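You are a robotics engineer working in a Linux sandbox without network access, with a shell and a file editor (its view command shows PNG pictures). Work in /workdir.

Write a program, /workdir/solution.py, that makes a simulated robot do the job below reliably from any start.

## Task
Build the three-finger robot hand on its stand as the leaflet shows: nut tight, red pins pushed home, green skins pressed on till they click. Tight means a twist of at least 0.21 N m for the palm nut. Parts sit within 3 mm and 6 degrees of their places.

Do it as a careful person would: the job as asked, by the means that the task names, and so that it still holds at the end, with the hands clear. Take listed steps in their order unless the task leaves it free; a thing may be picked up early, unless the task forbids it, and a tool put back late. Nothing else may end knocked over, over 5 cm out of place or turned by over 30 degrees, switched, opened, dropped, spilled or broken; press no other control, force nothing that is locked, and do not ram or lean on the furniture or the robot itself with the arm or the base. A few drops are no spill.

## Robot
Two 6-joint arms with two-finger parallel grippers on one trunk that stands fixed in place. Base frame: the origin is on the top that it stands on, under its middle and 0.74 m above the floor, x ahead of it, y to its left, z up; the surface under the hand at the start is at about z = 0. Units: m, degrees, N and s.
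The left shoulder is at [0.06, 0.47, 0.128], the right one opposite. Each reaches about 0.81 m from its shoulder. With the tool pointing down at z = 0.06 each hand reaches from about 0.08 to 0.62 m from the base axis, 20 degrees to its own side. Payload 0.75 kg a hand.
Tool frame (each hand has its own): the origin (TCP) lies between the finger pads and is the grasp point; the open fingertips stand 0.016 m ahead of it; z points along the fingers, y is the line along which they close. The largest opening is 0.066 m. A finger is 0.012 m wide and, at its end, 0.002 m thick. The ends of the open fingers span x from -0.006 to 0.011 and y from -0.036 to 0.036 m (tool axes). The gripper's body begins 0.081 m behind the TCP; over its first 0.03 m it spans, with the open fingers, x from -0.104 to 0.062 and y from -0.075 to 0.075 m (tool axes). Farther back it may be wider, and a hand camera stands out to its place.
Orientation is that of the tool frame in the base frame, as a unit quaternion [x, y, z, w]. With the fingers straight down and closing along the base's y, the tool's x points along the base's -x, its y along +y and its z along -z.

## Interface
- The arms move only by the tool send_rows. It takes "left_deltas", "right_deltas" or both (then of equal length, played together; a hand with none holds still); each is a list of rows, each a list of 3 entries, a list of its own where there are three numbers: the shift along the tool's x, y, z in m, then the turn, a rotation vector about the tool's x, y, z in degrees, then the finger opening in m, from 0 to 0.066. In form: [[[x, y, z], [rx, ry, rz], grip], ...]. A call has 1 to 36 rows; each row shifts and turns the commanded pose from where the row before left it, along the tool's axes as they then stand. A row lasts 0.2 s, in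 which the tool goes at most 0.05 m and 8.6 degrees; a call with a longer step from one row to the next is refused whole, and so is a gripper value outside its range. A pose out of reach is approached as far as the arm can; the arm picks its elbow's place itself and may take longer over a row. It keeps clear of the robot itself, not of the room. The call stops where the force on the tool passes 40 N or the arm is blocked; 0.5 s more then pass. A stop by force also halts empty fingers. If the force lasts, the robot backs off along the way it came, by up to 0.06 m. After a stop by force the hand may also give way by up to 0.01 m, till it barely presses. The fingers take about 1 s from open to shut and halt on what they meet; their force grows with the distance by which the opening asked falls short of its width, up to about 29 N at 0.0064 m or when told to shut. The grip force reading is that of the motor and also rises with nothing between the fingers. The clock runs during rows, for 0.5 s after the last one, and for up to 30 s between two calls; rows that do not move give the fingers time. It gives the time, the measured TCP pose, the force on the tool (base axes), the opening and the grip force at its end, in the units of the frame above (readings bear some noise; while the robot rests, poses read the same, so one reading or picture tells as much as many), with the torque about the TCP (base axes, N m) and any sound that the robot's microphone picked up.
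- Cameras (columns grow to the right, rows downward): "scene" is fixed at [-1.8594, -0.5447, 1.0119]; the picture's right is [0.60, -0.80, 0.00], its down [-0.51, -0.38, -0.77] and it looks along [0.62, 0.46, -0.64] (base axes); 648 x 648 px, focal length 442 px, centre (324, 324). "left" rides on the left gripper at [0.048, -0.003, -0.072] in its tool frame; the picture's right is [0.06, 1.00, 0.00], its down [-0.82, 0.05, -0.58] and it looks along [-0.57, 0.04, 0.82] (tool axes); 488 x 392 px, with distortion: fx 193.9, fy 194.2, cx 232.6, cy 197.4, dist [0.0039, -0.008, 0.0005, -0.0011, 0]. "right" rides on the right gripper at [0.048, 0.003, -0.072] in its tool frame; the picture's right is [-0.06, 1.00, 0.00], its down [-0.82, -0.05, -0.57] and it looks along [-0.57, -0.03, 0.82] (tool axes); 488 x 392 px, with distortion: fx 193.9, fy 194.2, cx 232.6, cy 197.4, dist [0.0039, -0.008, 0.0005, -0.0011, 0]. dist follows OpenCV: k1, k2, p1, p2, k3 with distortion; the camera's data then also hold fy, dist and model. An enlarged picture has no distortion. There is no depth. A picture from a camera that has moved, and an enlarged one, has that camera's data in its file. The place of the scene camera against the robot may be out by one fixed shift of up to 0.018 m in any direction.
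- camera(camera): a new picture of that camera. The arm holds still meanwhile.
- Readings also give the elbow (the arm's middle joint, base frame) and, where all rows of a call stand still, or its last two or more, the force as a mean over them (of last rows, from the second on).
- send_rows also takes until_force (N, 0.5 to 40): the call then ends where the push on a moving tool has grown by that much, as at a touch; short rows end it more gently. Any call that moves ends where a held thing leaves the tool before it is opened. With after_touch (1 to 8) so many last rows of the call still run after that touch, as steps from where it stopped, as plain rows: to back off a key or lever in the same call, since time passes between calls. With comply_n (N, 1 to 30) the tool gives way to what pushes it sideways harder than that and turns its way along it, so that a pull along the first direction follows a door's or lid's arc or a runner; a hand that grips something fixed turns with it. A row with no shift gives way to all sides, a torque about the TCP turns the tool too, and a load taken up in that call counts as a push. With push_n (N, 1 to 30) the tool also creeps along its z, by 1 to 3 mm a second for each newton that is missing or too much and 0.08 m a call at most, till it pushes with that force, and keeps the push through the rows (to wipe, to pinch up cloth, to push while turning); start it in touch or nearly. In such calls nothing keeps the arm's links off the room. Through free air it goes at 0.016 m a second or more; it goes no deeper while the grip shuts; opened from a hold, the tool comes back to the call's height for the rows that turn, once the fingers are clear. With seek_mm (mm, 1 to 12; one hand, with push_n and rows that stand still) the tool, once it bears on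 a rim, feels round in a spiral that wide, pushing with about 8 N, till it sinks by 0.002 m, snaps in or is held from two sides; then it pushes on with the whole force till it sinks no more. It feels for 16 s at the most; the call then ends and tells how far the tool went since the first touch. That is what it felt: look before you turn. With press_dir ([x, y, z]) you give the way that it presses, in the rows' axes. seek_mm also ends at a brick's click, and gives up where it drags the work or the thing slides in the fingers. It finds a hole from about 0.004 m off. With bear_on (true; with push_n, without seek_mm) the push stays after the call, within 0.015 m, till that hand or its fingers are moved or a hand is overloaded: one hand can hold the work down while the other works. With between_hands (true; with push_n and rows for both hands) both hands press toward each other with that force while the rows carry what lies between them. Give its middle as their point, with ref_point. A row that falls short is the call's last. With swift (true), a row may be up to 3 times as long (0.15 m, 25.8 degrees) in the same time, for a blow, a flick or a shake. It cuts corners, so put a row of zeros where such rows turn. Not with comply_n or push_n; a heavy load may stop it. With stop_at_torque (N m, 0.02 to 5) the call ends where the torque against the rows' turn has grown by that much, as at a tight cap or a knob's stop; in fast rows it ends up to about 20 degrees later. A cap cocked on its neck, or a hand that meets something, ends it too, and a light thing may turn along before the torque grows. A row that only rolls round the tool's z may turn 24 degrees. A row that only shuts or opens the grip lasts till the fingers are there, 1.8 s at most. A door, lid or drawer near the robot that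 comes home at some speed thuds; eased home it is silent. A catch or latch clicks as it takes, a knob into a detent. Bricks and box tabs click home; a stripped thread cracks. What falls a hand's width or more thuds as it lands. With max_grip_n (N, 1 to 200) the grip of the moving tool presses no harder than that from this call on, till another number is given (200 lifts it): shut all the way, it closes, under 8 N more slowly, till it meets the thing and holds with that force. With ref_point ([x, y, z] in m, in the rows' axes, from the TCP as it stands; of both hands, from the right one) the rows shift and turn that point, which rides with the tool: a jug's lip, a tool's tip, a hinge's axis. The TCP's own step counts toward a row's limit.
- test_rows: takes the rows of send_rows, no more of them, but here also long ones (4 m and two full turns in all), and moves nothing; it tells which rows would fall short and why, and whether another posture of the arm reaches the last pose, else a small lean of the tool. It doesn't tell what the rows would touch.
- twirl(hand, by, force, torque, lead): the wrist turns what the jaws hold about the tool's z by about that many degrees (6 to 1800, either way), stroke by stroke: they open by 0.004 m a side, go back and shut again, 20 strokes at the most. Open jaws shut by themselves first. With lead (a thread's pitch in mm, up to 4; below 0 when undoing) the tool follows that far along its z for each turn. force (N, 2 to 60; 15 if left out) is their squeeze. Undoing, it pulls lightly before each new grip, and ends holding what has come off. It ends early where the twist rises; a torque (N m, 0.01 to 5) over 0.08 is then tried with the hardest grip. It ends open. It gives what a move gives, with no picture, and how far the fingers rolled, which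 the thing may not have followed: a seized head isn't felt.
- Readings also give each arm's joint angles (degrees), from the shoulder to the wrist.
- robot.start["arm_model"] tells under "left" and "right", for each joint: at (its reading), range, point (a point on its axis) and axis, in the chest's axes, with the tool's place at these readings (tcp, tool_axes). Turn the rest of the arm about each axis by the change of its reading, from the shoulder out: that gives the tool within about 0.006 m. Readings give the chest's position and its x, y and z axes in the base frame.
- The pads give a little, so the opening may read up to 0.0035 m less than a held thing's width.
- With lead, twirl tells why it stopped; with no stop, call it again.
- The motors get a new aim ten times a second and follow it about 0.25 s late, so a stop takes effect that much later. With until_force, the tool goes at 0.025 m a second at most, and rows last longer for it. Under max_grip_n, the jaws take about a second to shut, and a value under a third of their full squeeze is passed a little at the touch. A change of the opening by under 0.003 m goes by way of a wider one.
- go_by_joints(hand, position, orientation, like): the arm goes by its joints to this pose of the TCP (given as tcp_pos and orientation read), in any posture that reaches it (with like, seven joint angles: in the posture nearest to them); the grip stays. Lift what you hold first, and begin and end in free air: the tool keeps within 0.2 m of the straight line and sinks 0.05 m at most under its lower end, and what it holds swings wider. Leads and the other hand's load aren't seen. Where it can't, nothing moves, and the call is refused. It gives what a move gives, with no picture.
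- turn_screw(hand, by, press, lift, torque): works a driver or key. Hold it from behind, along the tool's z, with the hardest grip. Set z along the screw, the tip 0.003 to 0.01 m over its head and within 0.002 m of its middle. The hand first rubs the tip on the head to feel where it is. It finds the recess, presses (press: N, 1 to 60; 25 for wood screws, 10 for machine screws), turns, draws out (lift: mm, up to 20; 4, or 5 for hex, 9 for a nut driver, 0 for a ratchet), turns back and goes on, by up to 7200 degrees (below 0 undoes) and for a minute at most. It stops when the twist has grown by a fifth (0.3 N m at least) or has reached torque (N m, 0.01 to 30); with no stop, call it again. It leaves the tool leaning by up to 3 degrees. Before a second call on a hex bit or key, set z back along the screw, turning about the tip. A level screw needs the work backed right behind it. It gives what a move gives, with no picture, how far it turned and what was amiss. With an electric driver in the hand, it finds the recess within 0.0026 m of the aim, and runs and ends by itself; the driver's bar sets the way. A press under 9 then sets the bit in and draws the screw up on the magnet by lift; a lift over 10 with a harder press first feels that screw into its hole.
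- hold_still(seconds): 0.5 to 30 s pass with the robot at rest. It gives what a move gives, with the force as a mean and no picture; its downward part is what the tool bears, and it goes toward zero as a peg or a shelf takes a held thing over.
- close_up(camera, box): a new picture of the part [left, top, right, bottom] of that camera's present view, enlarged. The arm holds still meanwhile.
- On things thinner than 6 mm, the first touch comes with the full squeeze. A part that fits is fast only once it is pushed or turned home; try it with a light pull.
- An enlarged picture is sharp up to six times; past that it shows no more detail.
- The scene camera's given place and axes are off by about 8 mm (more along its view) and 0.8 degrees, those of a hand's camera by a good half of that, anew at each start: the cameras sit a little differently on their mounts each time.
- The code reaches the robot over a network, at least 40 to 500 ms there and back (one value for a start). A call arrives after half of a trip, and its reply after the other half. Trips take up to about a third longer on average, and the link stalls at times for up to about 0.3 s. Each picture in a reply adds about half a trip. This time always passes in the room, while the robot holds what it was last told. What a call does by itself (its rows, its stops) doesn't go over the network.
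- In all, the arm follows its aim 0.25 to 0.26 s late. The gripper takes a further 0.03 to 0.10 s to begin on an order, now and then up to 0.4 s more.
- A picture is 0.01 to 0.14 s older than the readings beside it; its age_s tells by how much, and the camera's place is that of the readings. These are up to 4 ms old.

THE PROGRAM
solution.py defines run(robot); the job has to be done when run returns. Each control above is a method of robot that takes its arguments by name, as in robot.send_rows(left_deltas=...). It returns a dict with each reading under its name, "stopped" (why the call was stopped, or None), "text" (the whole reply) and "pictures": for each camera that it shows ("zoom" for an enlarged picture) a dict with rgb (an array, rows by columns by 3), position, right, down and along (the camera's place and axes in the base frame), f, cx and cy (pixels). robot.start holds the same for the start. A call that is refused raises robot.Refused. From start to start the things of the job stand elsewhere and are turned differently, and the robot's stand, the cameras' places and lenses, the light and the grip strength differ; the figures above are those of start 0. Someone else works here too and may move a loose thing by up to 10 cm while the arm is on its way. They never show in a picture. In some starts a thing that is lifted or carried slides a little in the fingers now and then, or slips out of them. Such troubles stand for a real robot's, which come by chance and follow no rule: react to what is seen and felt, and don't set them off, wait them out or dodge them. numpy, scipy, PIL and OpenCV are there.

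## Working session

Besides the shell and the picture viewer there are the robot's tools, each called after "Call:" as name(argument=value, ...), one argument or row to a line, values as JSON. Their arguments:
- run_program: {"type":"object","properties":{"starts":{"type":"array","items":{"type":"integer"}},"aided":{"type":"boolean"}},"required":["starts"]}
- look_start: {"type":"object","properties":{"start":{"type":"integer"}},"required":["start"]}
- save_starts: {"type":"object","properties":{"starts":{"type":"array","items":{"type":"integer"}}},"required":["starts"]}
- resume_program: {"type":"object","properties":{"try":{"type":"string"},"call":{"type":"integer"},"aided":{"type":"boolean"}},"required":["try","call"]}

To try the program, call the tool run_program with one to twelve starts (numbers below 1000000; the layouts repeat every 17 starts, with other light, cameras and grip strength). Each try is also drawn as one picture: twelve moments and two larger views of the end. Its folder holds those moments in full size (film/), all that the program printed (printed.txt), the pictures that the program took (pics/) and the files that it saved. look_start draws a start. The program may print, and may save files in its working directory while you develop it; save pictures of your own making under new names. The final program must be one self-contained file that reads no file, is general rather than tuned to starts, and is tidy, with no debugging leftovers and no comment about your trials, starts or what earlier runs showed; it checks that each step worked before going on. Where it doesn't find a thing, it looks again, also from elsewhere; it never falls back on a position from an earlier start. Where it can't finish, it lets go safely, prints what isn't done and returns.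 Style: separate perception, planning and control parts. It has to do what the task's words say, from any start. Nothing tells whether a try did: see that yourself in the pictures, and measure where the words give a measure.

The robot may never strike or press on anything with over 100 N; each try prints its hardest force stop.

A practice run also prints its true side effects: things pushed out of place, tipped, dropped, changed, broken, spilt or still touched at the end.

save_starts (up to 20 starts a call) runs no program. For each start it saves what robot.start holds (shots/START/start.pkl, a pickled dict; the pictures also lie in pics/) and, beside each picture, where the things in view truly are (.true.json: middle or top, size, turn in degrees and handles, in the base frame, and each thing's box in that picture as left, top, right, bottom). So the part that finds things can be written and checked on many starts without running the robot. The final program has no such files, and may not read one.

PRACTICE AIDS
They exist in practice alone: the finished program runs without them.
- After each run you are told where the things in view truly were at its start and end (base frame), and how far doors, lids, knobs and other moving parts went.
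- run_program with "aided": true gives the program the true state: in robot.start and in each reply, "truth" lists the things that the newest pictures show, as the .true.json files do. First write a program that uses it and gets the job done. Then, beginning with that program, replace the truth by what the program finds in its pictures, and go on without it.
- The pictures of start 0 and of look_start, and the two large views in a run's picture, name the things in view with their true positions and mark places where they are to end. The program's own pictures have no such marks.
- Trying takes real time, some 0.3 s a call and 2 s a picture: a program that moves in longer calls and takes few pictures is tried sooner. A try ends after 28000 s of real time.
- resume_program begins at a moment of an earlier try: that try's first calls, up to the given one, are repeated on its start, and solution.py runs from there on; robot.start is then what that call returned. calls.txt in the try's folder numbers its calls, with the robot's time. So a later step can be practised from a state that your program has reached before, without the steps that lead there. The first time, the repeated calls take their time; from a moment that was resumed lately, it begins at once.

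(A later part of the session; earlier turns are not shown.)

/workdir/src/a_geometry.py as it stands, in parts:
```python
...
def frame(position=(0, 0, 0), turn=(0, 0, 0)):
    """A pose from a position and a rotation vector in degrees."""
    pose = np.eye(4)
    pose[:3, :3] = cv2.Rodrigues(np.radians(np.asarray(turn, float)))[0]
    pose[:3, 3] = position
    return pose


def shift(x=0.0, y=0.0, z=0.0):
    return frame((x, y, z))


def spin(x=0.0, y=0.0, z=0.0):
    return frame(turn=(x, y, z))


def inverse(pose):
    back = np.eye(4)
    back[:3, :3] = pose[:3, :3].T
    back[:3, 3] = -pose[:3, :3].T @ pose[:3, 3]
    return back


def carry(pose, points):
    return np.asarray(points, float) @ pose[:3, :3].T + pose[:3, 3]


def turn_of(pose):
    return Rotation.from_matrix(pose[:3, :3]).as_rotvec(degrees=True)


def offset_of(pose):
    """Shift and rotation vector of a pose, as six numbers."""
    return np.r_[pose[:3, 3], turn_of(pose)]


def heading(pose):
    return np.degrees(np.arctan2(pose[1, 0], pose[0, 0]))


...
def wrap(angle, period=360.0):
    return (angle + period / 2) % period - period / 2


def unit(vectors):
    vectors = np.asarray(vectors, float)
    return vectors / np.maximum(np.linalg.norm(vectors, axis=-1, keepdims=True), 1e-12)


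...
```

```bash
cd /workdir
cat > src/e_control.py <<'EOF'


# ======================================================================================
# Control: one arm with its soft, sticky joints
# ======================================================================================

OPEN = 66.0


class Linkage:
    """The kinematics of one arm, in the terms of its own readings."""

    def __init__(self, start, side):
        model = start["arm_model"][side]
        self.used = [i for i, axis in enumerate(model["axis"]) if np.linalg.norm(axis) > 0.5]
        chest = np.eye(4)
        chest[:3, :3], chest[:3, 3] = np.array(start["chest axes"]).T, np.array(start["chest position"]) * 1000
        self.home = np.array(model["at"])[self.used]
        self.limits = np.array(model["range"])[self.used]
        self.points = carry(chest, np.array(model["point"])[self.used] * 1000)
        self.axes = unit(np.array(model["axis"])[self.used] @ chest[:3, :3].T)
        self.tool = chest @ frame(np.array(model["tcp"]) * 1000,
                                  Rotation.from_matrix(np.array(model["tool_axes"]).T).as_rotvec(degrees=True))

    def _chain(self, joints):
        pose, points, axes = np.eye(4), [], []
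        for point, axis, angle in zip(self.points, self.axes, joints - self.home):
            points.append(carry(pose, point))
            axes.append(pose[:3, :3] @ axis)
            step = frame(turn=axis * angle)
            step[:3, 3] = point - step[:3, :3] @ point
            pose = pose @ step
        return pose @ self.tool, np.array(points), np.array(axes)

    def pose(self, joints):
        return self._chain(joints)[0]

    def jacobian(self, joints):
        pose, points, axes = self._chain(joints)
        return np.vstack([np.radians(np.cross(axes, pose[:3, 3] - points)).T, axes.T])

    def solve(self, goal, near):
        """The joint angles for a pose, found from a posture near it."""
        joints = np.array(near, float)
        for _ in range(60):
            pose, points, axes = self._chain(joints)
            error = np.r_[goal[:3, 3] - pose[:3, 3], turn_of(goal @ inverse(pose))]
            if np.abs(error).max() < 1e-4:
                return joints
            jacobian = np.vstack([np.radians(np.cross(axes, pose[:3, 3] - points)).T, axes.T])
            step = np.linalg.solve(jacobian.T @ jacobian + 1e-4 * np.eye(6), jacobian.T @ error)
            joints += step * min(1.0, 20 / np.abs(step).max())
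        return None

    def posture(self, goal):
        """The elbow-up joint angles for a pose that points roughly down, or None."""
        sense = self.axes[0, 2]
        azimuth = np.degrees(np.arctan2(*(goal[:2, 3] - self.points[0, :2])[::-1]))
        joints = np.array([sense * azimuth, 0, 100, 0, 80, 0.0])
        upright = self.pose(joints)
        joints[5] = np.sign(self.axes[5] @ self.tool[:3, 2]) * heading(inverse(upright) @ goal)
        joints = self.solve(goal, joints)
        return None if joints is None else wrap(joints)

    def room(self, joints):
        """How far the posture stays from the nearest end stop."""
        if joints is None:
            return -180.0
        return np.minimum(joints - self.limits[:, 0], self.limits[:, 1] - joints).min()


class Friction:
    """Tracks how far each joint's command leads the joint, and the lead at which it breaks loose."""

    USUAL = np.array([0.22, 1.15, 0.62, 0.15, 0.40, 0.45])

    def __init__(self):
        self.band = self.USUAL.copy()
        self.lead = np.zeros(6)
        self.doubt = np.array([np.diag([band ** 2, (0.3 * band) ** 2]) for band in self.USUAL])

    def lose_track(self):
        self.lead[:] = 0
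        self.doubt[:, 0, 1] = self.doubt[:, 1, 0] = 0
        self.doubt[:, 0, 0] = np.square(self.USUAL)

    def learn(self, asked, moved, pull, way):
        """After a move: the command changed by asked, the joints by moved; pull of it was taken back at the end."""
        self.lead += asked - moved
        travel = np.abs(moved).max()
        for j in range(6):
            self.doubt[j] += np.diag([0.02 + 0.01 * travel, 0.01 + 0.001 * travel]) ** 2
            surplus = way[j] * (self.lead[j] + pull[j]) - self.band[j]
            if way[j] and (way[j] * moved[j] > 0.08 or surplus > 0):
                slope = np.array([way[j], -1.0])
                gain = self.doubt[j] @ slope / (slope @ self.doubt[j] @ slope + 0.06 ** 2)
                self.lead[j] -= gain[0] * surplus
                self.band[j] = np.clip(self.band[j] - gain[1] * surplus, 0.3 * self.USUAL[j], 2.5 * self.USUAL[j])
                self.doubt[j] -= np.outer(gain, slope @ self.doubt[j])


class Arm:
    """Moves one hand. Its poses are true ones: the readings mended by the joints' offsets."""

    def __init__(self, robot, side):
        self.robot, self.side = robot, side
        self.linkage = Linkage(robot.start, side)
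        self.friction = Friction()
        self.offsets = np.zeros(6)
        self.opening = OPEN
        self.read(robot.start)

    def read(self, reply):
        self.reply = reply
        pose = np.eye(4)
        pose[:3, :3] = Rotation.from_quat(reply[self.side + "_orientation"]).as_matrix()
        pose[:3, 3] = np.array(reply[self.side + "_tcp_pos"]) * 1000
        rough = np.array(reply[self.side + "_joint angles"])[self.linkage.used]
        exact = self.linkage.solve(pose, rough)
        self.joints = rough if exact is None else exact
        self.gap = reply[self.side + "_finger_gap"] * 1000
        self.force = np.array(reply[self.side + "_force"])
        return reply

    @property
    def pose(self):
        return self.linkage.pose(self.joints + self.offsets)

    def joints_for(self, goal, near=None):
        joints = self.linkage.posture(goal) if near is None else self.linkage.solve(goal, near + self.offsets)
        return None if joints is None else joints - self.offsets

    def _send(self, commands, **options):
        """Plays commanded postures, a row each, from the command that stands."""
        poses = [self.linkage.pose(joints) for joints in [self.joints + self.friction.lead] + list(commands)]
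        steps = [offset_of(inverse(one) @ other) for one, other in zip(poses, poses[1:])]
        rows = [[(step[:3] / 1000).tolist(), step[3:].tolist(), self.opening / 1000] for step in steps]
        for first in range(0, len(rows), 36):
            reply = self.robot.send_rows(**{self.side + "_deltas": rows[first:first + 36]}, **options)
            if reply["stopped"]:
                break
        return self.read(reply)

    def play(self, path, dwell=1):
        """Follows postures with the command leading by the friction, and ends with the joints slack."""
        friction, before = self.friction, self.joints
        command, last, way, commands = before + friction.lead, before, np.zeros(6), []
        for joints in path:
            way = np.where(np.abs(joints - last) > 0.02, np.sign(joints - last), way)
            last = np.where(np.abs(joints - last) > 0.02, joints, last)
            commands.append(joints + way * friction.band)
        reply = self._send(commands + commands[-1:] * dwell + [path[-1]])
        if reply["stopped"]:
            friction.lose_track()
        else:
            friction.learn(path[-1] - command, self.joints - before, way * friction.band, way)
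        return not reply["stopped"]
EOF
cat > dev/build.sh <<'EOF'
#!/bin/bash
cd /workdir; cat src/*.py > solution.py
for f in "$@"; do cat $f >> solution.py; done
python3 -m py_compile solution.py && echo built
EOF
chmod +x dev/build.sh; cat > dev/exp.py <<'EOF'

import pickle
np.set_printoptions(precision=2, suppress=True, linewidth=200)
def log(*a):
    with open("log.txt", "a") as f: print(*a, file=f)
def run(robot):
    rng = np.random.default_rng(0)
    rec = []
    for side, sg in (("right", 1), ("left", -1)):
        arm = Arm(robot, side)
        T = shift(180, -60 * sg, 150) @ spin(z=70 * sg) @ spin(y=180)
        q = arm.joints_for(T); q0 = arm.joints
        arm.play([q0 + (q - q0) * (1 - np.cos(s * np.pi)) / 2 for s in np.linspace(0, 1, 25)[1:]])
        for i in range(14):
            a = 5 if i < 4 else 1.5
            G = frame(rng.uniform(-a, a, 3)) @ T @ frame(turn=rng.uniform(-a, a, 3) / 3)
            dwell = (1, 3)[i % 2]
            for k in range(3):
                q = arm.joints_for(G, arm.joints); before = arm.joints; lead = arm.friction.lead.copy(); band = arm.friction.band.copy()
                arm.play([q], dwell)
                log(side, i, k, dwell, "want", q - before, "miss", q - arm.joints, "err", arm.pose[:3, 3] - G[:3, 3], "band", arm.friction.band, "lead", arm.friction.lead, arm.force)
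                rec.append((side, i, k, dwell, q - before, q - arm.joints, arm.pose[:3, 3] - G[:3, 3], lead, band, arm.force, arm.reply[side + "_torque"], arm.linkage.jacobian(arm.joints)))
        q0 = arm.joints; q = arm.linkage.home
        arm.play([q0 + (q - q0) * (1 - np.cos(s * np.pi)) / 2 for s in np.linspace(0, 1, 25)[1:]])
    pickle.dump(rec, open("rec.pkl", "wb"))
EOF
dev/build.sh dev/exp.py; python3 - <<'EOF'
import sys; sys.path.insert(0,'/workdir/dev')
from lib import *
st=pickle.load(open('/workdir/shots/0/start.pkl','rb'))
for side,sg in(('right',1),('left',-1)):
    L=Linkage(st,side)
    for yaw in (70,0,-90,170): print(L.posture(shift(180,-60*sg,150)@spin(z=yaw*sg)@spin(y=180)))
EOF
```

```text
built
[73.7  14.39 85.97 -0.   79.69  3.65]
[73.68 14.38 85.98  0.04 79.66 73.63]
[ 73.69  14.36  86.01   0.01  79.59 163.64]
[ 73.7   14.36  86.    -0.05  79.63 -96.34]
[73.68 14.36 86.   -0.   79.69  3.63]
[73.66 14.34 86.03  0.04 79.65 73.61]
[ 73.68  14.31  86.07   0.01  79.58 163.63]
[ 73.7   14.34  86.03  -0.05  79.63 -96.34]
```

Call:
run_program(
  starts=[5,6],
  aided=true,
)

```text
start 5: the program ran to its end; ended at 147 s after 88 calls; force stops 0; side effects: none; picture: runs/010_start5/film.png
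truly, at the start (base frame, m): palm stand middle [0.192, -0.032, 0.042], turned -74.0 degrees; palm cover middle [0.147, 0.237, 0.019], turned -103.0 degrees; knuckle middle [0.056, 0.286, 0.028], turned -103.0 degrees; finger link middle [0.204, -0.201, 0.042], turned -88.0 degrees; hinge pin middle [0.147, -0.203, 0.014], turned -88.0 degrees; knuckle middle [0.041, 0.222, 0.028], turned -103.0 degrees; finger link middle [0.206, -0.263, 0.042], turned -88.0 degrees; hinge pin middle [0.149, -0.265, 0.014], turned -88.0 degrees; knuckle middle [0.027, 0.158, 0.028], turned -103.0 degrees; finger link middle [0.208, -0.325, 0.042], turned -88.0 degrees; hinge pin middle [0.151, -0.327, 0.014], turned -88.0 degrees; palm nut middle [0.141, 0.13, 0.014], turned -103.0 degrees; backdrop cloth middle [0.324, 0.408, 0.02], its own corners [[0.223, 0.483, 0.005], [0.269, 0.387, 0.001], [0.374, 0.317, 0.001], [0.364, 0.528, 0.001]], 28% lying open; finger kit board middle [0.126, -0.266, 0.015], turned -88.0 degrees; knuckle kit board middle [0.102, 0.209, 0.008], turned -103.0 degrees; robot hand leaflet middle [0.455, -0.1, 0.133], turned -73.0 degrees
truly, at the end (base frame, m): palm stand middle [0.192, -0.032, 0.042], turned -74.0 degrees; palm cover middle [0.147, 0.237, 0.019], turned -103.0 degrees; knuckle middle [0.056, 0.286, 0.028], turned -103.0 degrees; finger link middle [0.204, -0.201, 0.042], turned -88.0 degrees; hinge pin middle [0.147, -0.203, 0.014], turned -88.0 degrees; knuckle middle [0.041, 0.222, 0.028], turned -103.0 degrees; finger link middle [0.206, -0.263, 0.042], turned -88.0 degrees; hinge pin middle [0.149, -0.265, 0.014], turned -88.0 degrees; knuckle middle [0.027, 0.158, 0.028], turned -103.0 degrees; finger link middle [0.208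, -0.325, 0.042], turned -88.0 degrees; hinge pin middle [0.151, -0.327, 0.014], turned -88.0 degrees; palm nut middle [0.141, 0.13, 0.014], turned -103.0 degrees; backdrop cloth middle [0.324, 0.408, 0.02], its own corners [[0.223, 0.483, 0.005], [0.269, 0.387, 0.001], [0.374, 0.317, 0.001], [0.364, 0.528, 0.001]], 28% lying open; finger kit board middle [0.126, -0.266, 0.015], turned -88.0 degrees; knuckle kit board middle [0.102, 0.209, 0.008], turned -103.0 degrees

start 6: the program ran to its end; ended at 154 s after 88 calls; force stops 0; side effects: none; picture: runs/010_start6/film.png
truly, at the start (base frame, m): palm stand middle [0.144, -0.024, 0.042], turned -89.0 degrees; palm cover middle [0.116, 0.269, 0.019], turned -76.0 degrees; knuckle middle [0.012, 0.273, 0.028], turned -76.0 degrees; finger link middle [0.229, -0.215, 0.042], turned -90.0 degrees; hinge pin middle [0.172, -0.215, 0.014], turned -90.0 degrees; knuckle middle [0.027, 0.209, 0.028], turned -76.0 degrees; finger link middle [0.229, -0.277, 0.042], turned -90.0 degrees; hinge pin middle [0.172, -0.277, 0.014], turned -90.0 degrees; knuckle middle [0.043, 0.145, 0.028], turned -76.0 degrees; finger link middle [0.228, -0.339, 0.042], turned -90.0 degrees; hinge pin middle [0.171, -0.339, 0.014], turned -90.0 degrees; backdrop cloth middle [0.324, 0.408, 0.02], its own corners [[0.223, 0.483, 0.005], [0.269, 0.387, 0.001], [0.374, 0.317, 0.001], [0.364, 0.528, 0.001]], 28% lying open; finger kit board middle [0.149, -0.277, 0.015], turned -90.0 degrees; robot hand leaflet middle [0.473, -0.041, 0.133], turned -98.0 degrees
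truly, at the end (base frame, m): palm stand middle [0.144, -0.024, 0.042], turned -89.0 degrees; palm cover middle [0.116, 0.269, 0.019], turned -76.0 degrees; knuckle middle [0.012, 0.273, 0.028], turned -76.0 degrees; finger link middle [0.229, -0.215, 0.042], turned -90.0 degrees; hinge pin middle [0.172, -0.215, 0.014], turned -90.0 degrees; knuckle middle [0.027, 0.209, 0.028], turned -76.0 degrees; finger link middle [0.229, -0.277, 0.042], turned -90.0 degrees; hinge pin middle [0.172, -0.277, 0.014], turned -90.0 degrees; knuckle middle [0.043, 0.145, 0.028], turned -76.0 degrees; finger link middle [0.228, -0.339, 0.042], turned -90.0 degrees; hinge pin middle [0.171, -0.339, 0.014], turned -90.0 degrees; backdrop cloth middle [0.324, 0.408, 0.02], its own corners [[0.223, 0.483, 0.005], [0.269, 0.387, 0.001], [0.374, 0.317, 0.001], [0.364, 0.528, 0.001]], 28% lying open; finger kit board middle [0.149, -0.277, 0.015], turned -90.0 degrees; robot hand leaflet middle [0.473, -0.041, 0.133], turned -98.0 degrees
```

```bash
cd /workdir; head -42 runs/010_start5/log.txt | cut -c7-230 | sed 's/  */ /g'
```

```text
0 0 1 want [-1.14 -0.64 0.18 2.22 0.4 0.03] miss [-0. -0.15 -0.08 0.37 -0.27 -0.46] err [ 0.83 -1.6 -1.51] band [0.22 1.15 0.59 0.17 0.27 0.24] lead [-0. -0.07 -0.04 0.16 -0.14 -0.23] [-0.6 0.2 -0.7]
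0 1 1 want [-0. -0.15 -0.08 0.37 -0.27 -0.46] miss [-0.05 -0.14 0.25 -0.1 -0.09 0.05] err [-0.47 1. 0.19] band [0.22 1.19 0.52 0.16 0.3 0.23] lead [-0.05 -0.1 0.16 -0.06 -0.06 0.03] [2.3 9.5 3.3]
0 2 1 want [-0.05 -0.14 0.25 -0.1 -0.09 0.05] miss [ 0.19 -0.01 -0.1 -0.08 -0.04 -0.02] err [ 0.93 -0.9 -0.61] band [0.18 1.19 0.49 0.2 0.3 0.23] lead [ 0.12 -0.01 -0.07 -0.04 -0.03 -0.02] [1.2 2.6 0.9]
1 0 3 want [ 1.83 0.77 -2.22 -3.17 1.49 -0.88] miss [-0.1 -0.09 -0.09 0.14 0.11 -0.02] err [-0.27 0.11 -1.14] band [0.16 1.17 0.51 0.17 0.32 0.23] lead [-0.05 -0.05 -0.05 0.08 0.06 -0.01] [1.1 4.9 1.2]
1 1 3 want [-0.1 -0.09 -0.09 0.14 0.11 -0.02] miss [-0.03 0.08 0.09 -0.04 -0.1 -0.07] err [-0.37 0.11 1.06] band [0.16 1.15 0.5 0.16 0.31 0.23] lead [-0.02 0.05 0.06 -0.03 -0.07 -0.07] [-1.9 -4.4 -3.1]
1 2 3 want [-0.03 0.08 0.09 -0.04 -0.1 -0.07] miss [ 0.09 -0.35 0.08 0.09 -0.05 -0.07] err [ 1.03 0.01 -2.24] band [0.15 1.09 0.51 0.15 0.32 0.23] lead [ 0.06 -0.24 0.05 0.06 -0.03 -0.04] [-0.2 -0.1 -3.4]
2 0 1 want [-1.68 -1.54 1.45 2.64 -0.21 -0.45] miss [ 0.14 -0.22 0.26 0.09 -0.25 0.31] err [ 1.43 -0.04 -0.3 ] band [0.14 1.12 0.54 0.16 0.35 0.21] lead [ 0.08 -0.13 0.15 0.05 -0.14 0.17] [2.4 7.7 1.5]
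2 1 1 want [ 0.14 -0.22 0.26 0.09 -0.25 0.31] miss [-0.03 0.2 -0.23 -0.03 0.06 -0.25] err [-0.57 -0.74 0.3 ] band [0.13 1.1 0.53 0.16 0.35 0.14] lead [-0.02 0.13 -0.15 -0.02 0.04 -0.14] [-0.3 0.9 -1.4]
2 2 1 want [-0.03 0.2 -0.23 -0.03 0.06 -0.25] miss [ 0.02 0.18 -0.18 -0.02 0.03 0.05] err [-0.17 -0.74 0.4 ] band [0.13 1.13 0.56 0.16 0.35 0.14] lead [ 0.02 0.11 -0.11 -0.02 0.02 0.04] [2. 2. 0.1]
3 0 3 want [ 0.82 0.39 0.87 0.14 -1.9 1.14] miss [-0.24 0.11 -0.33 -0.06 0.32 -0.35] err [-2. 0.17 -0.88] band [0.1 1.14 0.52 0.16 0.32 0.14] lead [-0.13 0.06 -0.19 -0.04 0.19 -0.2 ] [-0.3 3.1 -1. ]
3 1 3 want [-0.24 0.11 -0.33 -0.06 0.32 -0.35] miss [ 0.01 -0.19 0.35 0.06 -0.31 0.37] err [0.4 0.47 0.42] band [0.1 1.13 0.47 0.15 0.27 0.14] lead [ 0. -0.12 0.22 0.04 -0.19 0.24] [2.3 4.7 0.2]
3 2 3 want [ 0.01 -0.19 0.35 0.06 -0.31 0.37] miss [-0.01 -0.07 0.2 -0.04 -0.2 -0.03] err [-0.1 0.27 0.52] band [0.1 1.14 0.5 0.14 0.29 0.14] lead [-0.01 -0.04 0.14 -0.03 -0.13 -0.02] [1. 5.4 1. ]
4 0 1 want [ 0.53 -0.27 -0.73 -1.82 0.65 0.49] miss [ 0.02 0.22 -0.11 -0.13 -0.03 -0.17] err [-0.45 -0.55 1.11] band [0.1 1.12 0.51 0.16 0.29 0.14] lead [ 0.01 0.14 -0.07 -0.08 -0.02 -0.1 ] [2.1 4.4 1.2]
4 1 1 want [ 0.02 0.22 -0.11 -0.13 -0.03 -0.17] miss [-0.09 0.12 0. 0.25 0.25 -0.09] err [0.45 0.75 0.91] band [0.1 1.13 0.51 0.14 0.25 0.15] lead [-0.06 0.08 0. 0.17 0.17 -0.06] [ 1.5 1.6 -0.4]
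4 2 1 want [-0.09 0.12 0. 0.25 0.25 -0.09] miss [ 0.02 0.02 0.05 -0.02 -0.21 0.07] err [-0.05 -0.55 0.41] band [0.09 1.14 0.51 0.13 0.23 0.14] lead [ 0.02 0.02 0.05 -0.01 -0.14 0.05] [2.1 8. 3.4]
5 0 3 want [-0.12 0.01 0.57 0.23 -0.9 -0.45] miss [ 0.03 0.08 -0.2 0.05 -0.06 0.29] err [ 0.03 -1.17 -0.41] band [0.09 1.14 0.48 0.14 0.23 0.14] lead [ 0.02 0.08 -0.12 0.03 -0.04 0.2 ] [-0.7 -0.9 -1.8]
5 1 3 want [ 0.03 0.08 -0.2 0.05 -0.06 0.29] miss [-0.07 -0.13 0.07 0.1 0.14 -0.23] err [ 0.03 0.83 -0.61] band [0.08 1.13 0.47 0.15 0.22 0.14] lead [-0.05 -0.08 0.04 0.07 0.09 -0.15] [ 0. 1.2 -0.6]
5 2 3 want [-0.07 -0.13 0.07 0.1 0.14 -0.23] miss [-0.03 0.18 -0.24 0.1 0.14 -0.19] err [-0.07 -0.67 0.09] band [0.08 1.09 0.43 0.16 0.24 0.16] lead [-0.02 0.11 -0.16 0.07 0.09 -0.13] [2.7 8.3 2.1]
6 0 1 want [-0.07 0.35 -0.96 0.48 0.7 -0.28] miss [-0.02 0.34 -0.52 -0.25 0.11 -0.11] err [-1.56 -1.67 -0.1 ] band [0.08 1.14 0.5 0.14 0.26 0.17] lead [-0.02 0.23 -0.35 -0.17 0.08 -0.07] [-2.9 -6.3 -5. ]
6 1 1 want [-0.02 0.34 -0.52 -0.25 0.11 -0.11] miss [-0. 0.26 -0.24 0.06 0.11 0.18] err [-0.06 -0.77 0.7 ] band [0.08 1.16 0.53 0.13 0.27 0.15] lead [-0. 0.18 -0.17 0.04 0.08 0.13] [ 0.6 -0.9 -1.7]
6 2 1 want [-0. 0.26 -0.24 0.06 0.11 0.18] miss [-0.01 0.11 -0.29 -0.02 0.23 -0.13] err [-0.26 -0.47 -0.7 ] band [0.08 1.17 0.55 0.13 0.28 0.14] lead [-0.01 0.08 -0.21 -0.02 0.16 -0.09] [2.1 4.7 1.7]
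7 0 3 want [ 0.15 -0.33 0.66 -0.58 -0.59 0.43] miss [-0.01 0.15 -0.06 0.13 -0.04 0.14] err [ 0.22 -0.51 0.83] band [0.08 1.14 0.54 0.11 0.29 0.15] lead [-0.01 0.1 -0.04 0.08 -0.02 0.09] [-2.1 -6.2 -4.3]
7 1 3 want [-0.01 0.15 -0.06 0.13 -0.04 0.14] miss [-0.04 -0.05 0.17 -0.03 -0.08 -0.12] err [-0.28 0.59 0.53] band [0.08 1.13 0.52 0.1 0.3 0.14] lead [-0.04 -0.03 0.12 -0.02 -0.06 -0.08] [-1.7 -3.6 -2.4]
7 2 3 want [-0.04 -0.05 0.17 -0.03 -0.08 -0.12] miss [-0.03 -0.1 0.24 0.06 -0.18 -0.12] err [0.12 0.49 0.53] band [0.09 1.15 0.56 0.1 0.32 0.16] lead [-0.02 -0.07 0.17 0.04 -0.13 -0.08] [0.8 4.8 1.3]
8 0 1 want [-0.1 0.45 -0.79 0.76 0.9 -0.88] miss [ 0.18 -0.14 0.23 -0.24 -0.2 0.15] err [0.65 0.2 0.14] band [0.07 1.13 0.53 0.06 0.29 0.14] lead [ 0.12 -0.09 0.15 -0.16 -0.13 0.1 ] [-1.1 -4.1 -2.8]
8 1 1 want [ 0.18 -0.14 0.23 -0.24 -0.2 0.15] miss [-0.08 -0.03 -0.12 0.07 0.24 -0.23] err [-0.25 0.4 -0.86] band [0.07 1.14 0.51 0.05 0.25 0.14] lead [-0.05 -0.02 -0.08 0.05 0.17 -0.15] [-0.9 -1.7 -2.1]
8 2 1 want [-0.08 -0.03 -0.12 0.07 0.24 -0.23] miss [-0.07 -0.08 0.16 0.07 0.01 0.19] err [-0.05 0.8 0.24] band [0.08 1.14 0.49 0.06 0.26 0.14] lead [-0.05 -0.05 0.11 0.05 0.01 0.13] [1.1 5.8 1.7]
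9 0 3 want [ 0.04 -0.78 1.38 -0.54 -1.11 0.4 ] miss [ 0.06 -0.21 0.29 -0.17 -0.15 0.11] err [ 0.09 0.85 -0.05] band [0.08 1.16 0.53 0.09 0.28 0.15] lead [ 0.04 -0.14 0.19 -0.11 -0.1 0.07] [1.6 5.8 1.3]
9 1 3 want [ 0.06 -0.21 0.29 -0.17 -0.15 0.11] miss [-0.03 0.26 -0.27 0.14 0.13 -0.14] err [-0.01 -0.85 0.55] band [0.08 1.14 0.5 0.07 0.26 0.14] lead [-0.02 0.18 -0.18 0.09 0.09 -0.09] [-1.5 -4.5 -3.5]
9 2 3 want [-0.03 0.26 -0.27 0.14 0.13 -0.14] miss [ 0.15 -0.13 0.48 -0.17 -0.41 0.04] err [0.69 0.55 1.45] band [0.07 1.12 0.43 0.05 0.2 0.14] lead [ 0.1 -0.08 0.31 -0.11 -0.27 0.02] [ 0.2 2.4 -0.5]
10 0 1 want [ 0.02 -0.02 0.52 0.05 -0.52 0.49] miss [-0. 0.07 -0.13 -0.06 0.28 0.23] err [-0.11 0.4 -0.17] band [0.07 1.11 0.41 0.04 0.16 0.16] lead [-0. 0.05 -0.09 -0.04 0.19 0.15] [2.8 8. 3.2]
10 1 1 want [-0. 0.07 -0.13 -0.06 0.28 0.23] miss [ 0.04 -0.03 0.01 0.14 -0.07 0.07] err [ 0.69 -0.4 -0.17] band [0.07 1.11 0.41 0.04 0.15 0.17] lead [ 0.04 -0.02 0.01 0.1 -0.05 0.05] [-0.6 0.5 0.4]
10 2 1 want [ 0.04 -0.03 0.01 0.14 -0.07 0.07] miss [ 0.04 0.03 -0.04 0.03 0.15 -0.16] err [0.49 0.2 0.03] band [0.07 1.11 0.41 0.05 0.13 0.16] lead [ 0.02 0.03 -0.04 0.02 0.11 -0.11] [2. 7.8 3. ]
11 0 3 want [-0.03 0.58 -0.99 0.54 0.85 -0.06] miss [-0.04 -0.06 -0.27 0.01 0.3 -0.14] err [-0.3 -0.03 -1.8 ] band [0.08 1.1 0.44 0.05 0.17 0.18] lead [-0.03 -0.04 -0.17 0.01 0.21 -0.09] [-1. -1.5 -2.1]
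11 1 3 want [-0.04 -0.06 -0.27 0.01 0.3 -0.14] miss [ 0. 0.01 0. 0.01 -0.04 -0.1 ] err [ 0. -0.13 0.1 ] band [0.08 1.1 0.44 0.05 0.17 0.19] lead [ 0. 0.01 0. 0.01 -0.03 -0.07] [1.2 5.2 0.9]
11 2 3 want [ 0. 0.01 0. 0.01 -0.04 -0.1 ] miss [ 0. 0.02 0.02 0.01 -0.06 0.32] err [ 0. -0.13 0.2 ] band [0.08 1.1 0.44 0.05 0.18 0.16] lead [ 0. 0.02 0.02 0.01 -0.04 0.23] [0.2 1.8 0.3]
12 0 1 want [ 0.06 0.06 -0.12 -0.32 0.05 0.5 ] miss [-0.03 -0.1 0.05 0.1 0. -0.08] err [ 0.18 0.24 -0.5 ] band [0.07 1.09 0.44 0.04 0.18 0.15] lead [-0.02 -0.06 0.03 0.06 0. -0.05] [ 1. 2.7 -0.1]
12 1 1 want [-0.03 -0.1 0.05 0.1 0. -0.08] miss [-0. 0.01 -0.09 -0.06 0.02 -0.11] err [-0.32 -0.26 -0.4 ] band [0.07 1.09 0.42 0.04 0.18 0.16] lead [-0. 0.01 -0.06 -0.04 0.02 -0.08] [ 0.1 1. -0.3]
12 2 1 want [-0. 0.01 -0.09 -0.06 0.02 -0.11] miss [-0.01 0.07 -0.13 0.01 0.09 0.12] err [-0.12 -0.26 -0.2 ] band [0.07 1.09 0.43 0.04 0.18 0.15] lead [-0.01 0.07 -0.1 0.01 0.09 0.09] [ 1.8 2.5 -0.9]
13 0 3 want [-0.23 -0.21 0.11 -0.07 0.03 -0.29] miss [-0.21 0.11 0.12 0. -0.2 -0.29] err [-1.55 0.22 1.43] band [0.1 1.07 0.45 0.04 0.16 0.18] lead [-0.14 0.07 0.08 0. -0.12 -0.21] [ 0.4 1.4 -0.8]
13 1 3 want [-0.21 0.11 0.12 0. -0.2 -0.29] miss [-0.05 -0.26 0.09 -0.03 -0.21 -0.12] err [-0.55 -0.08 -1.47] band [0.11 1.03 0.46 0.04 0.2 0.19] lead [-0.04 -0.17 0.07 -0.03 -0.14 -0.09] [-2. -4.6 -4.2]
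13 2 3 want [-0.05 -0.26 0.09 -0.03 -0.21 -0.12] miss [ 0.15 0.06 0.02 0.08 0.04 -0.11] err [ 1.35 -0.18 0.53] band [0.09 1.02 0.47 0.04 0.19 0.19] lead [ 0.1 0.04 0.02 0.04 0.03 -0.08] [-0.2 -2.1 -3.3]
```

```bash
cd /workdir && ls src dev runs && wc -l src/* dev/* && cat src/a_geometry.py src/b_parts.py
```

```text
dev:
ba.py
base.py
build.sh
exp.py
kin.py
lib.py
mont.py

runs:
002_start0
003_start0
004_start0
005_start0
006_start0
007_start1
007_start2
007_start3
007_start4
008_start0
009_start1
009_start3
010_start5
010_start6

src:
a_geometry.py
b_parts.py
c_vision.py
e_control.py
  203 src/a_geometry.py
   66 src/b_parts.py
  141 src/c_vision.py
  157 src/e_control.py
   61 dev/ba.py
   62 dev/base.py
    4 dev/build.sh
   25 dev/exp.py
   26 dev/kin.py
   40 dev/lib.py
   15 dev/mont.py
  800 total
"""Builds the three-finger robot hand on its stand, in the order of the leaflet.

Lengths are in millimetres and angles in degrees, except where the robot is spoken to.
"""
import cv2
import numpy as np
from scipy.spatial.transform import Rotation


# ======================================================================================
# Geometry
# ======================================================================================

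def frame(position=(0, 0, 0), turn=(0, 0, 0)):
    """A pose from a position and a rotation vector in degrees."""
    pose = np.eye(4)
    pose[:3, :3] = cv2.Rodrigues(np.radians(np.asarray(turn, float)))[0]
    pose[:3, 3] = position
    return pose


def shift(x=0.0, y=0.0, z=0.0):
    return frame((x, y, z))


def spin(x=0.0, y=0.0, z=0.0):
    return frame(turn=(x, y, z))


def inverse(pose):
    back = np.eye(4)
    back[:3, :3] = pose[:3, :3].T
    back[:3, 3] = -pose[:3, :3].T @ pose[:3, 3]
    return back


def carry(pose, points):
    return np.asarray(points, float) @ pose[:3, :3].T + pose[:3, 3]


def turn_of(pose):
    return Rotation.from_matrix(pose[:3, :3]).as_rotvec(degrees=True)


def offset_of(pose):
    """Shift and rotation vector of a pose, as six numbers."""
    return np.r_[pose[:3, 3], turn_of(pose)]


def heading(pose):
    return np.degrees(np.arctan2(pose[1, 0], pose[0, 0]))


def lean(pose):
    return np.degrees(np.arccos(np.clip(pose[2, 2], -1, 1)))


def wrap(angle, period=360.0):
    return (angle + period / 2) % period - period / 2


def unit(vectors):
    vectors = np.asarray(vectors, float)
    return vectors / np.maximum(np.linalg.norm(vectors, axis=-1, keepdims=True), 1e-12)


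class Shape:
    """A rigid thing as the edges that it shows and the convex solids with which it hides others."""

    SPACING = 1.5

    def __init__(self):
        self.creases = np.zeros((0, 4, 3))      # point, tangent and the normals of both faces
        self.fillets = np.zeros(0)              # the radius with which each crease is rounded
        self.rounds = np.zeros((0, 3, 3))       # point on the axis, axis, (radius, normal's radial and axial part)
        self.solids = []                        # (plane normals, plane offsets, centre, radius)

    def add(self, other, pose=np.eye(4)):
        turn = pose[:3, :3]
        creases = other.creases @ turn.T
        creases[:, 0] += pose[:3, 3]
        rounds = other.rounds.copy()
        rounds[:, 0], rounds[:, 1] = carry(pose, rounds[:, 0]), rounds[:, 1] @ turn.T
        self.creases = np.concatenate([self.creases, creases])
        self.fillets = np.concatenate([self.fillets, other.fillets])
        self.rounds = np.concatenate([self.rounds, rounds])
        for normals, offsets, centre, radius in other.solids:
            normals = normals @ turn.T
            self.solids.append((normals, offsets + normals @ pose[:3, 3], carry(pose, centre), radius))
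        return self

    def _crease(self, points, tangents, one, other, fillet):
        rows = np.stack(np.broadcast_arrays(points, tangents, one, other), axis=1)
        self.creases = np.concatenate([self.creases, rows])
        self.fillets = np.concatenate([self.fillets, np.full(len(rows), float(fillet))])

    def line(self, start, end, one, other, spacing=SPACING, fillet=0.0):
        start, end = np.asarray(start, float), np.asarray(end, float)
        length = np.linalg.norm(end - start)
        count = max(1, int(round((length - 1.5) / spacing)))
        margin = min((0.75 + fillet) / length, 0.4)
        along = margin + (1 - 2 * margin) * (np.arange(count) + 0.5) / count
        self._crease(start + along[:, None] * (end - start), unit(end - start), unit(one), unit(other), fillet)
        return self

    def rim(self, length, width, z, spacing=SPACING):
        """A rectangular outline on a face that looks up."""
        corners = [(sx * length / 2, sy * width / 2, z) for sx, sy in ((1, 1), (-1, 1), (-1, -1), (1, -1))]
        for i in range(4):
            self.line(corners[i - 1], corners[i], (0, 0, 1), (0, 0, 1), spacing)
        return self

    def ring(self, radius, z, one=(0, 1), other=(0, 1), spacing=SPACING, fillet=0.0):
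        """A circle about z; the faces' normals are given by their radial and axial part."""
        count = max(20, int(2 * np.pi * radius / spacing))
        angle = (np.arange(count) + 0.5) * 2 * np.pi / count
        out = np.stack([np.cos(angle), np.sin(angle), 0 * angle], axis=1)
        up = np.array([0.0, 0.0, 1.0])
        faces = [out * face[0] + up * face[1] for face in (one, other)]
        self._crease(out * radius + up * z, np.cross(up, out), *faces, fillet)
        return self

    def box(self, length, width, bottom, top, spacing=SPACING, fillet=0.0):
        half = np.array([length, width, top - bottom]) / 2
        centre = np.array([0, 0, (bottom + top) / 2])
        axes = np.eye(3)
        for i in range(3):
            j, k = (i + 1) % 3, (i + 2) % 3
            for one in (axes[j], -axes[j]):
                for other in (axes[k], -axes[k]):
                    middle = centre + (one + other) * half
                    self.line(middle - axes[i] * half, middle + axes[i] * half, one, other, spacing, fillet)
        normals = np.vstack([axes, -axes])
        self.solids.append((normals, normals @ centre + np.tile(half, 2), centre, np.linalg.norm(half)))
        return self

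    def turned(self, profile, spacing=SPACING, fillet=0.0):
        """A convex body about z, from its (radius, z) corners, bottom to top."""
        profile = np.array([(0, profile[0][1])] + list(profile) + [(0, profile[-1][1])], float)
        steps = np.diff(profile, axis=0)
        lengths = np.linalg.norm(steps, axis=1)
        faces = unit(np.stack([steps[:, 1], -steps[:, 0]], axis=1))
        angle = np.arange(16) * np.pi / 8
        normals, offsets = [(0, 0, -1), (0, 0, 1)], [-profile[0, 1], profile[-1, 1]]
        for i in range(1, len(steps)):
            if lengths[i] > 0 and lengths[i - 1] > 0 and faces[i] @ faces[i - 1] < 0.8:
                self.ring(*profile[i], faces[i - 1], faces[i], spacing, fillet)
            if i == len(steps) - 1:
                break
            count = max(1, int(round(lengths[i] / spacing)))
            for radius, z in profile[i] + steps[i] * ((np.arange(count) + 0.5) / count)[:, None]:
                row = [[(0, 0, z), (0, 0, 1), (radius, *faces[i])]]
                self.rounds = np.concatenate([self.rounds, row])
            normals += [(faces[i][0] * np.cos(a), faces[i][0] * np.sin(a), faces[i][1]) for a in angle]
            offsets += [faces[i] @ (profile[i] * (0.98, 1))] * len(angle)
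        centre = np.array([0, 0, (profile[0, 1] + profile[-1, 1]) / 2])
        radius = np.linalg.norm(profile - (0, centre[2]), axis=1).max()
        self.solids.append((np.array(normals, float), np.array(offsets), centre, radius))
        return self

    def edges(self, eye):
        """Points and tangents of the creases and outlines that the eye sees."""
        corner, tangent, one, other = self.creases.transpose(1, 0, 2)
        sight = unit(eye - corner)
        faces = np.stack([(sight * one).sum(1), (sight * other).sum(1)])
        facing = faces.max(0) > 0.03
        grazing = unit(np.cross(tangent, sight))
        grazing *= np.sign((grazing * (one + other)).sum(1, keepdims=True))
        bulge = np.where(faces.min(0)[:, None] > 0.03, unit(one + other), grazing)
        rounded = corner + (bulge - one - other) * self.fillets[:, None]
        points, tangents = [rounded[facing]], [tangent[facing]]
        corners = [corner[facing]]
        base, axis, (radius, radial, axial) = self.rounds[:, 0], self.rounds[:, 1], self.rounds[:, 2].T
        height = ((eye - base) * axis).sum(1)
        aside = eye - base - axis * height[:, None]
        cosine = (radius - axial * height / np.maximum(radial, 1e-6)) / np.maximum(np.linalg.norm(aside, axis=1), 1e-6)
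        real = np.abs(cosine) < 1
        sine = np.sqrt(np.maximum(1 - cosine ** 2, 0))
        for side in (1, -1):
            out = unit(aside) * cosine[:, None] + np.cross(axis, unit(aside)) * (side * sine)[:, None]
            point = base + out * radius[:, None]
            points.append(point[real])
            corners.append(point[real])
            tangents.append(unit(np.cross(out * radial[:, None] + axis * axial[:, None], eye - point))[real])
        shown = ~self.hides(np.concatenate(corners), eye)
        return np.concatenate(points)[shown], np.concatenate(tangents)[shown]

    def hides(self, points, eye, grown=-0.12):
        """Which of the points the solids hide from the eye."""
        hidden = np.zeros(len(points), bool)
        rays = eye - points
        span = np.maximum((rays ** 2).sum(1), 1e-9)
        for normals, offsets, centre, radius in self.solids:
            nearest = np.clip(((centre - points) * rays).sum(1) / span, 0, 1)
            miss = np.linalg.norm(points + rays * nearest[:, None] - centre, axis=1)
            near = np.flatnonzero((miss < radius + max(grown, 0)) & ~hidden)
            if len(near):
                room, rate = offsets + grown - points[near] @ normals.T, rays[near] @ normals.T
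                reach = room / np.where(np.abs(rate) < 1e-9, 1e-9, rate)
                enter = np.where(rate <= -1e-9, reach, 0).max(1)
                leave = np.where(rate > -1e-9, reach, 1).min(1)
                hidden[near] = enter < leave
        return hidden


# ======================================================================================
# The parts, as measured. Each has its origin in the middle of the face that it comes to rest on.
# ======================================================================================

def dome(radius, z):
    return [(radius * np.cos(a), z + radius * np.sin(a)) for a in np.radians([0, 15, 30, 45, 60, 75, 85])]


def make_stand():
    shape = Shape().turned([(60, 36.1), (60, 50)], spacing=2).turned([(2.85, 50), (2.85, 82.1), (2, 83.2)])
    for k in range(3):
        shape.add(Shape().rim(31.1, 25.1, 50), spin(z=120 * k) @ shift(38))
    for k in range(4):
        shape.add(Shape().turned([(4.4, 14), (4.4, 18.8)]), spin(z=90 * k) @ shift(54.1, 54.1))
    return shape


def make_knuckle():
    shape = Shape().box(30, 23.8, 1, 9.9).box(21.9, 23.8, 9.9, 41).rim(12.3, 10.6, 41)
    for side in (90, -90):
        shape.add(Shape().ring(3.1, 11.9), shift(z=30.1) @ spin(x=side))
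    return shape


def make_cover():
    shape = Shape().turned([(59.85, 0), (59.85, 5)], spacing=2).turned([(14.8, 5), (14.8, 23)]).ring(3.55, 23)
    for k in range(3):
        shape.add(Shape().rim(23.3, 25.35, 5), spin(z=120 * k) @ shift(38))
    return shape


def make_nut():
    return Shape().turned([(14.85, 0.7), (14.85, 13.8)]).ring(3.25, 13.8)


def make_link():
    shape = Shape().box(21.8, 19.8, 0, 45.7, fillet=0.4).ring(4.36, 45.7)
    for side in (90, -90):
        for z in (7.6, 27.6):
            shape.add(Shape().ring(2.83, 10.25), shift(z=z) @ spin(x=side))
    return shape


def make_pin():
    return Shape().turned([(6.47, 0), (6.47, 12.05)], fillet=1.2).turned([(1.2, -26), (2.53, -24), (2.53, 0)])


def make_core():
    return Shape().turned([(9.42, 0), (9.42, 8.8), (8.9, 9.6)]).turned([(5.97, 9.6)] + dome(5.97, 21.3))


def make_skin():
    return Shape().turned([(9.4, 0)] + dome(9.4, 17.6))


def make_fingers(gap):
    """The outlines of both fingertips as their camera sees them, in the tool's frame."""
    shape, facing = Shape(), (0.5, 0, -1)
    for side in (1, -1):
        y = gap / 2
        shape.line((-2.35, side * (y + 0.1), 15), (-16, side * (y + 4), -24), facing, facing, 1.0)
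        shape.line((-2, side * y, 16), (8, side * y, 16), facing, facing, 0.6)
        shape.line((7.8, side * (y + 2.4), 15), (13.1, side * (y + 13), -9), facing, facing, 1.0)
    return shape
```

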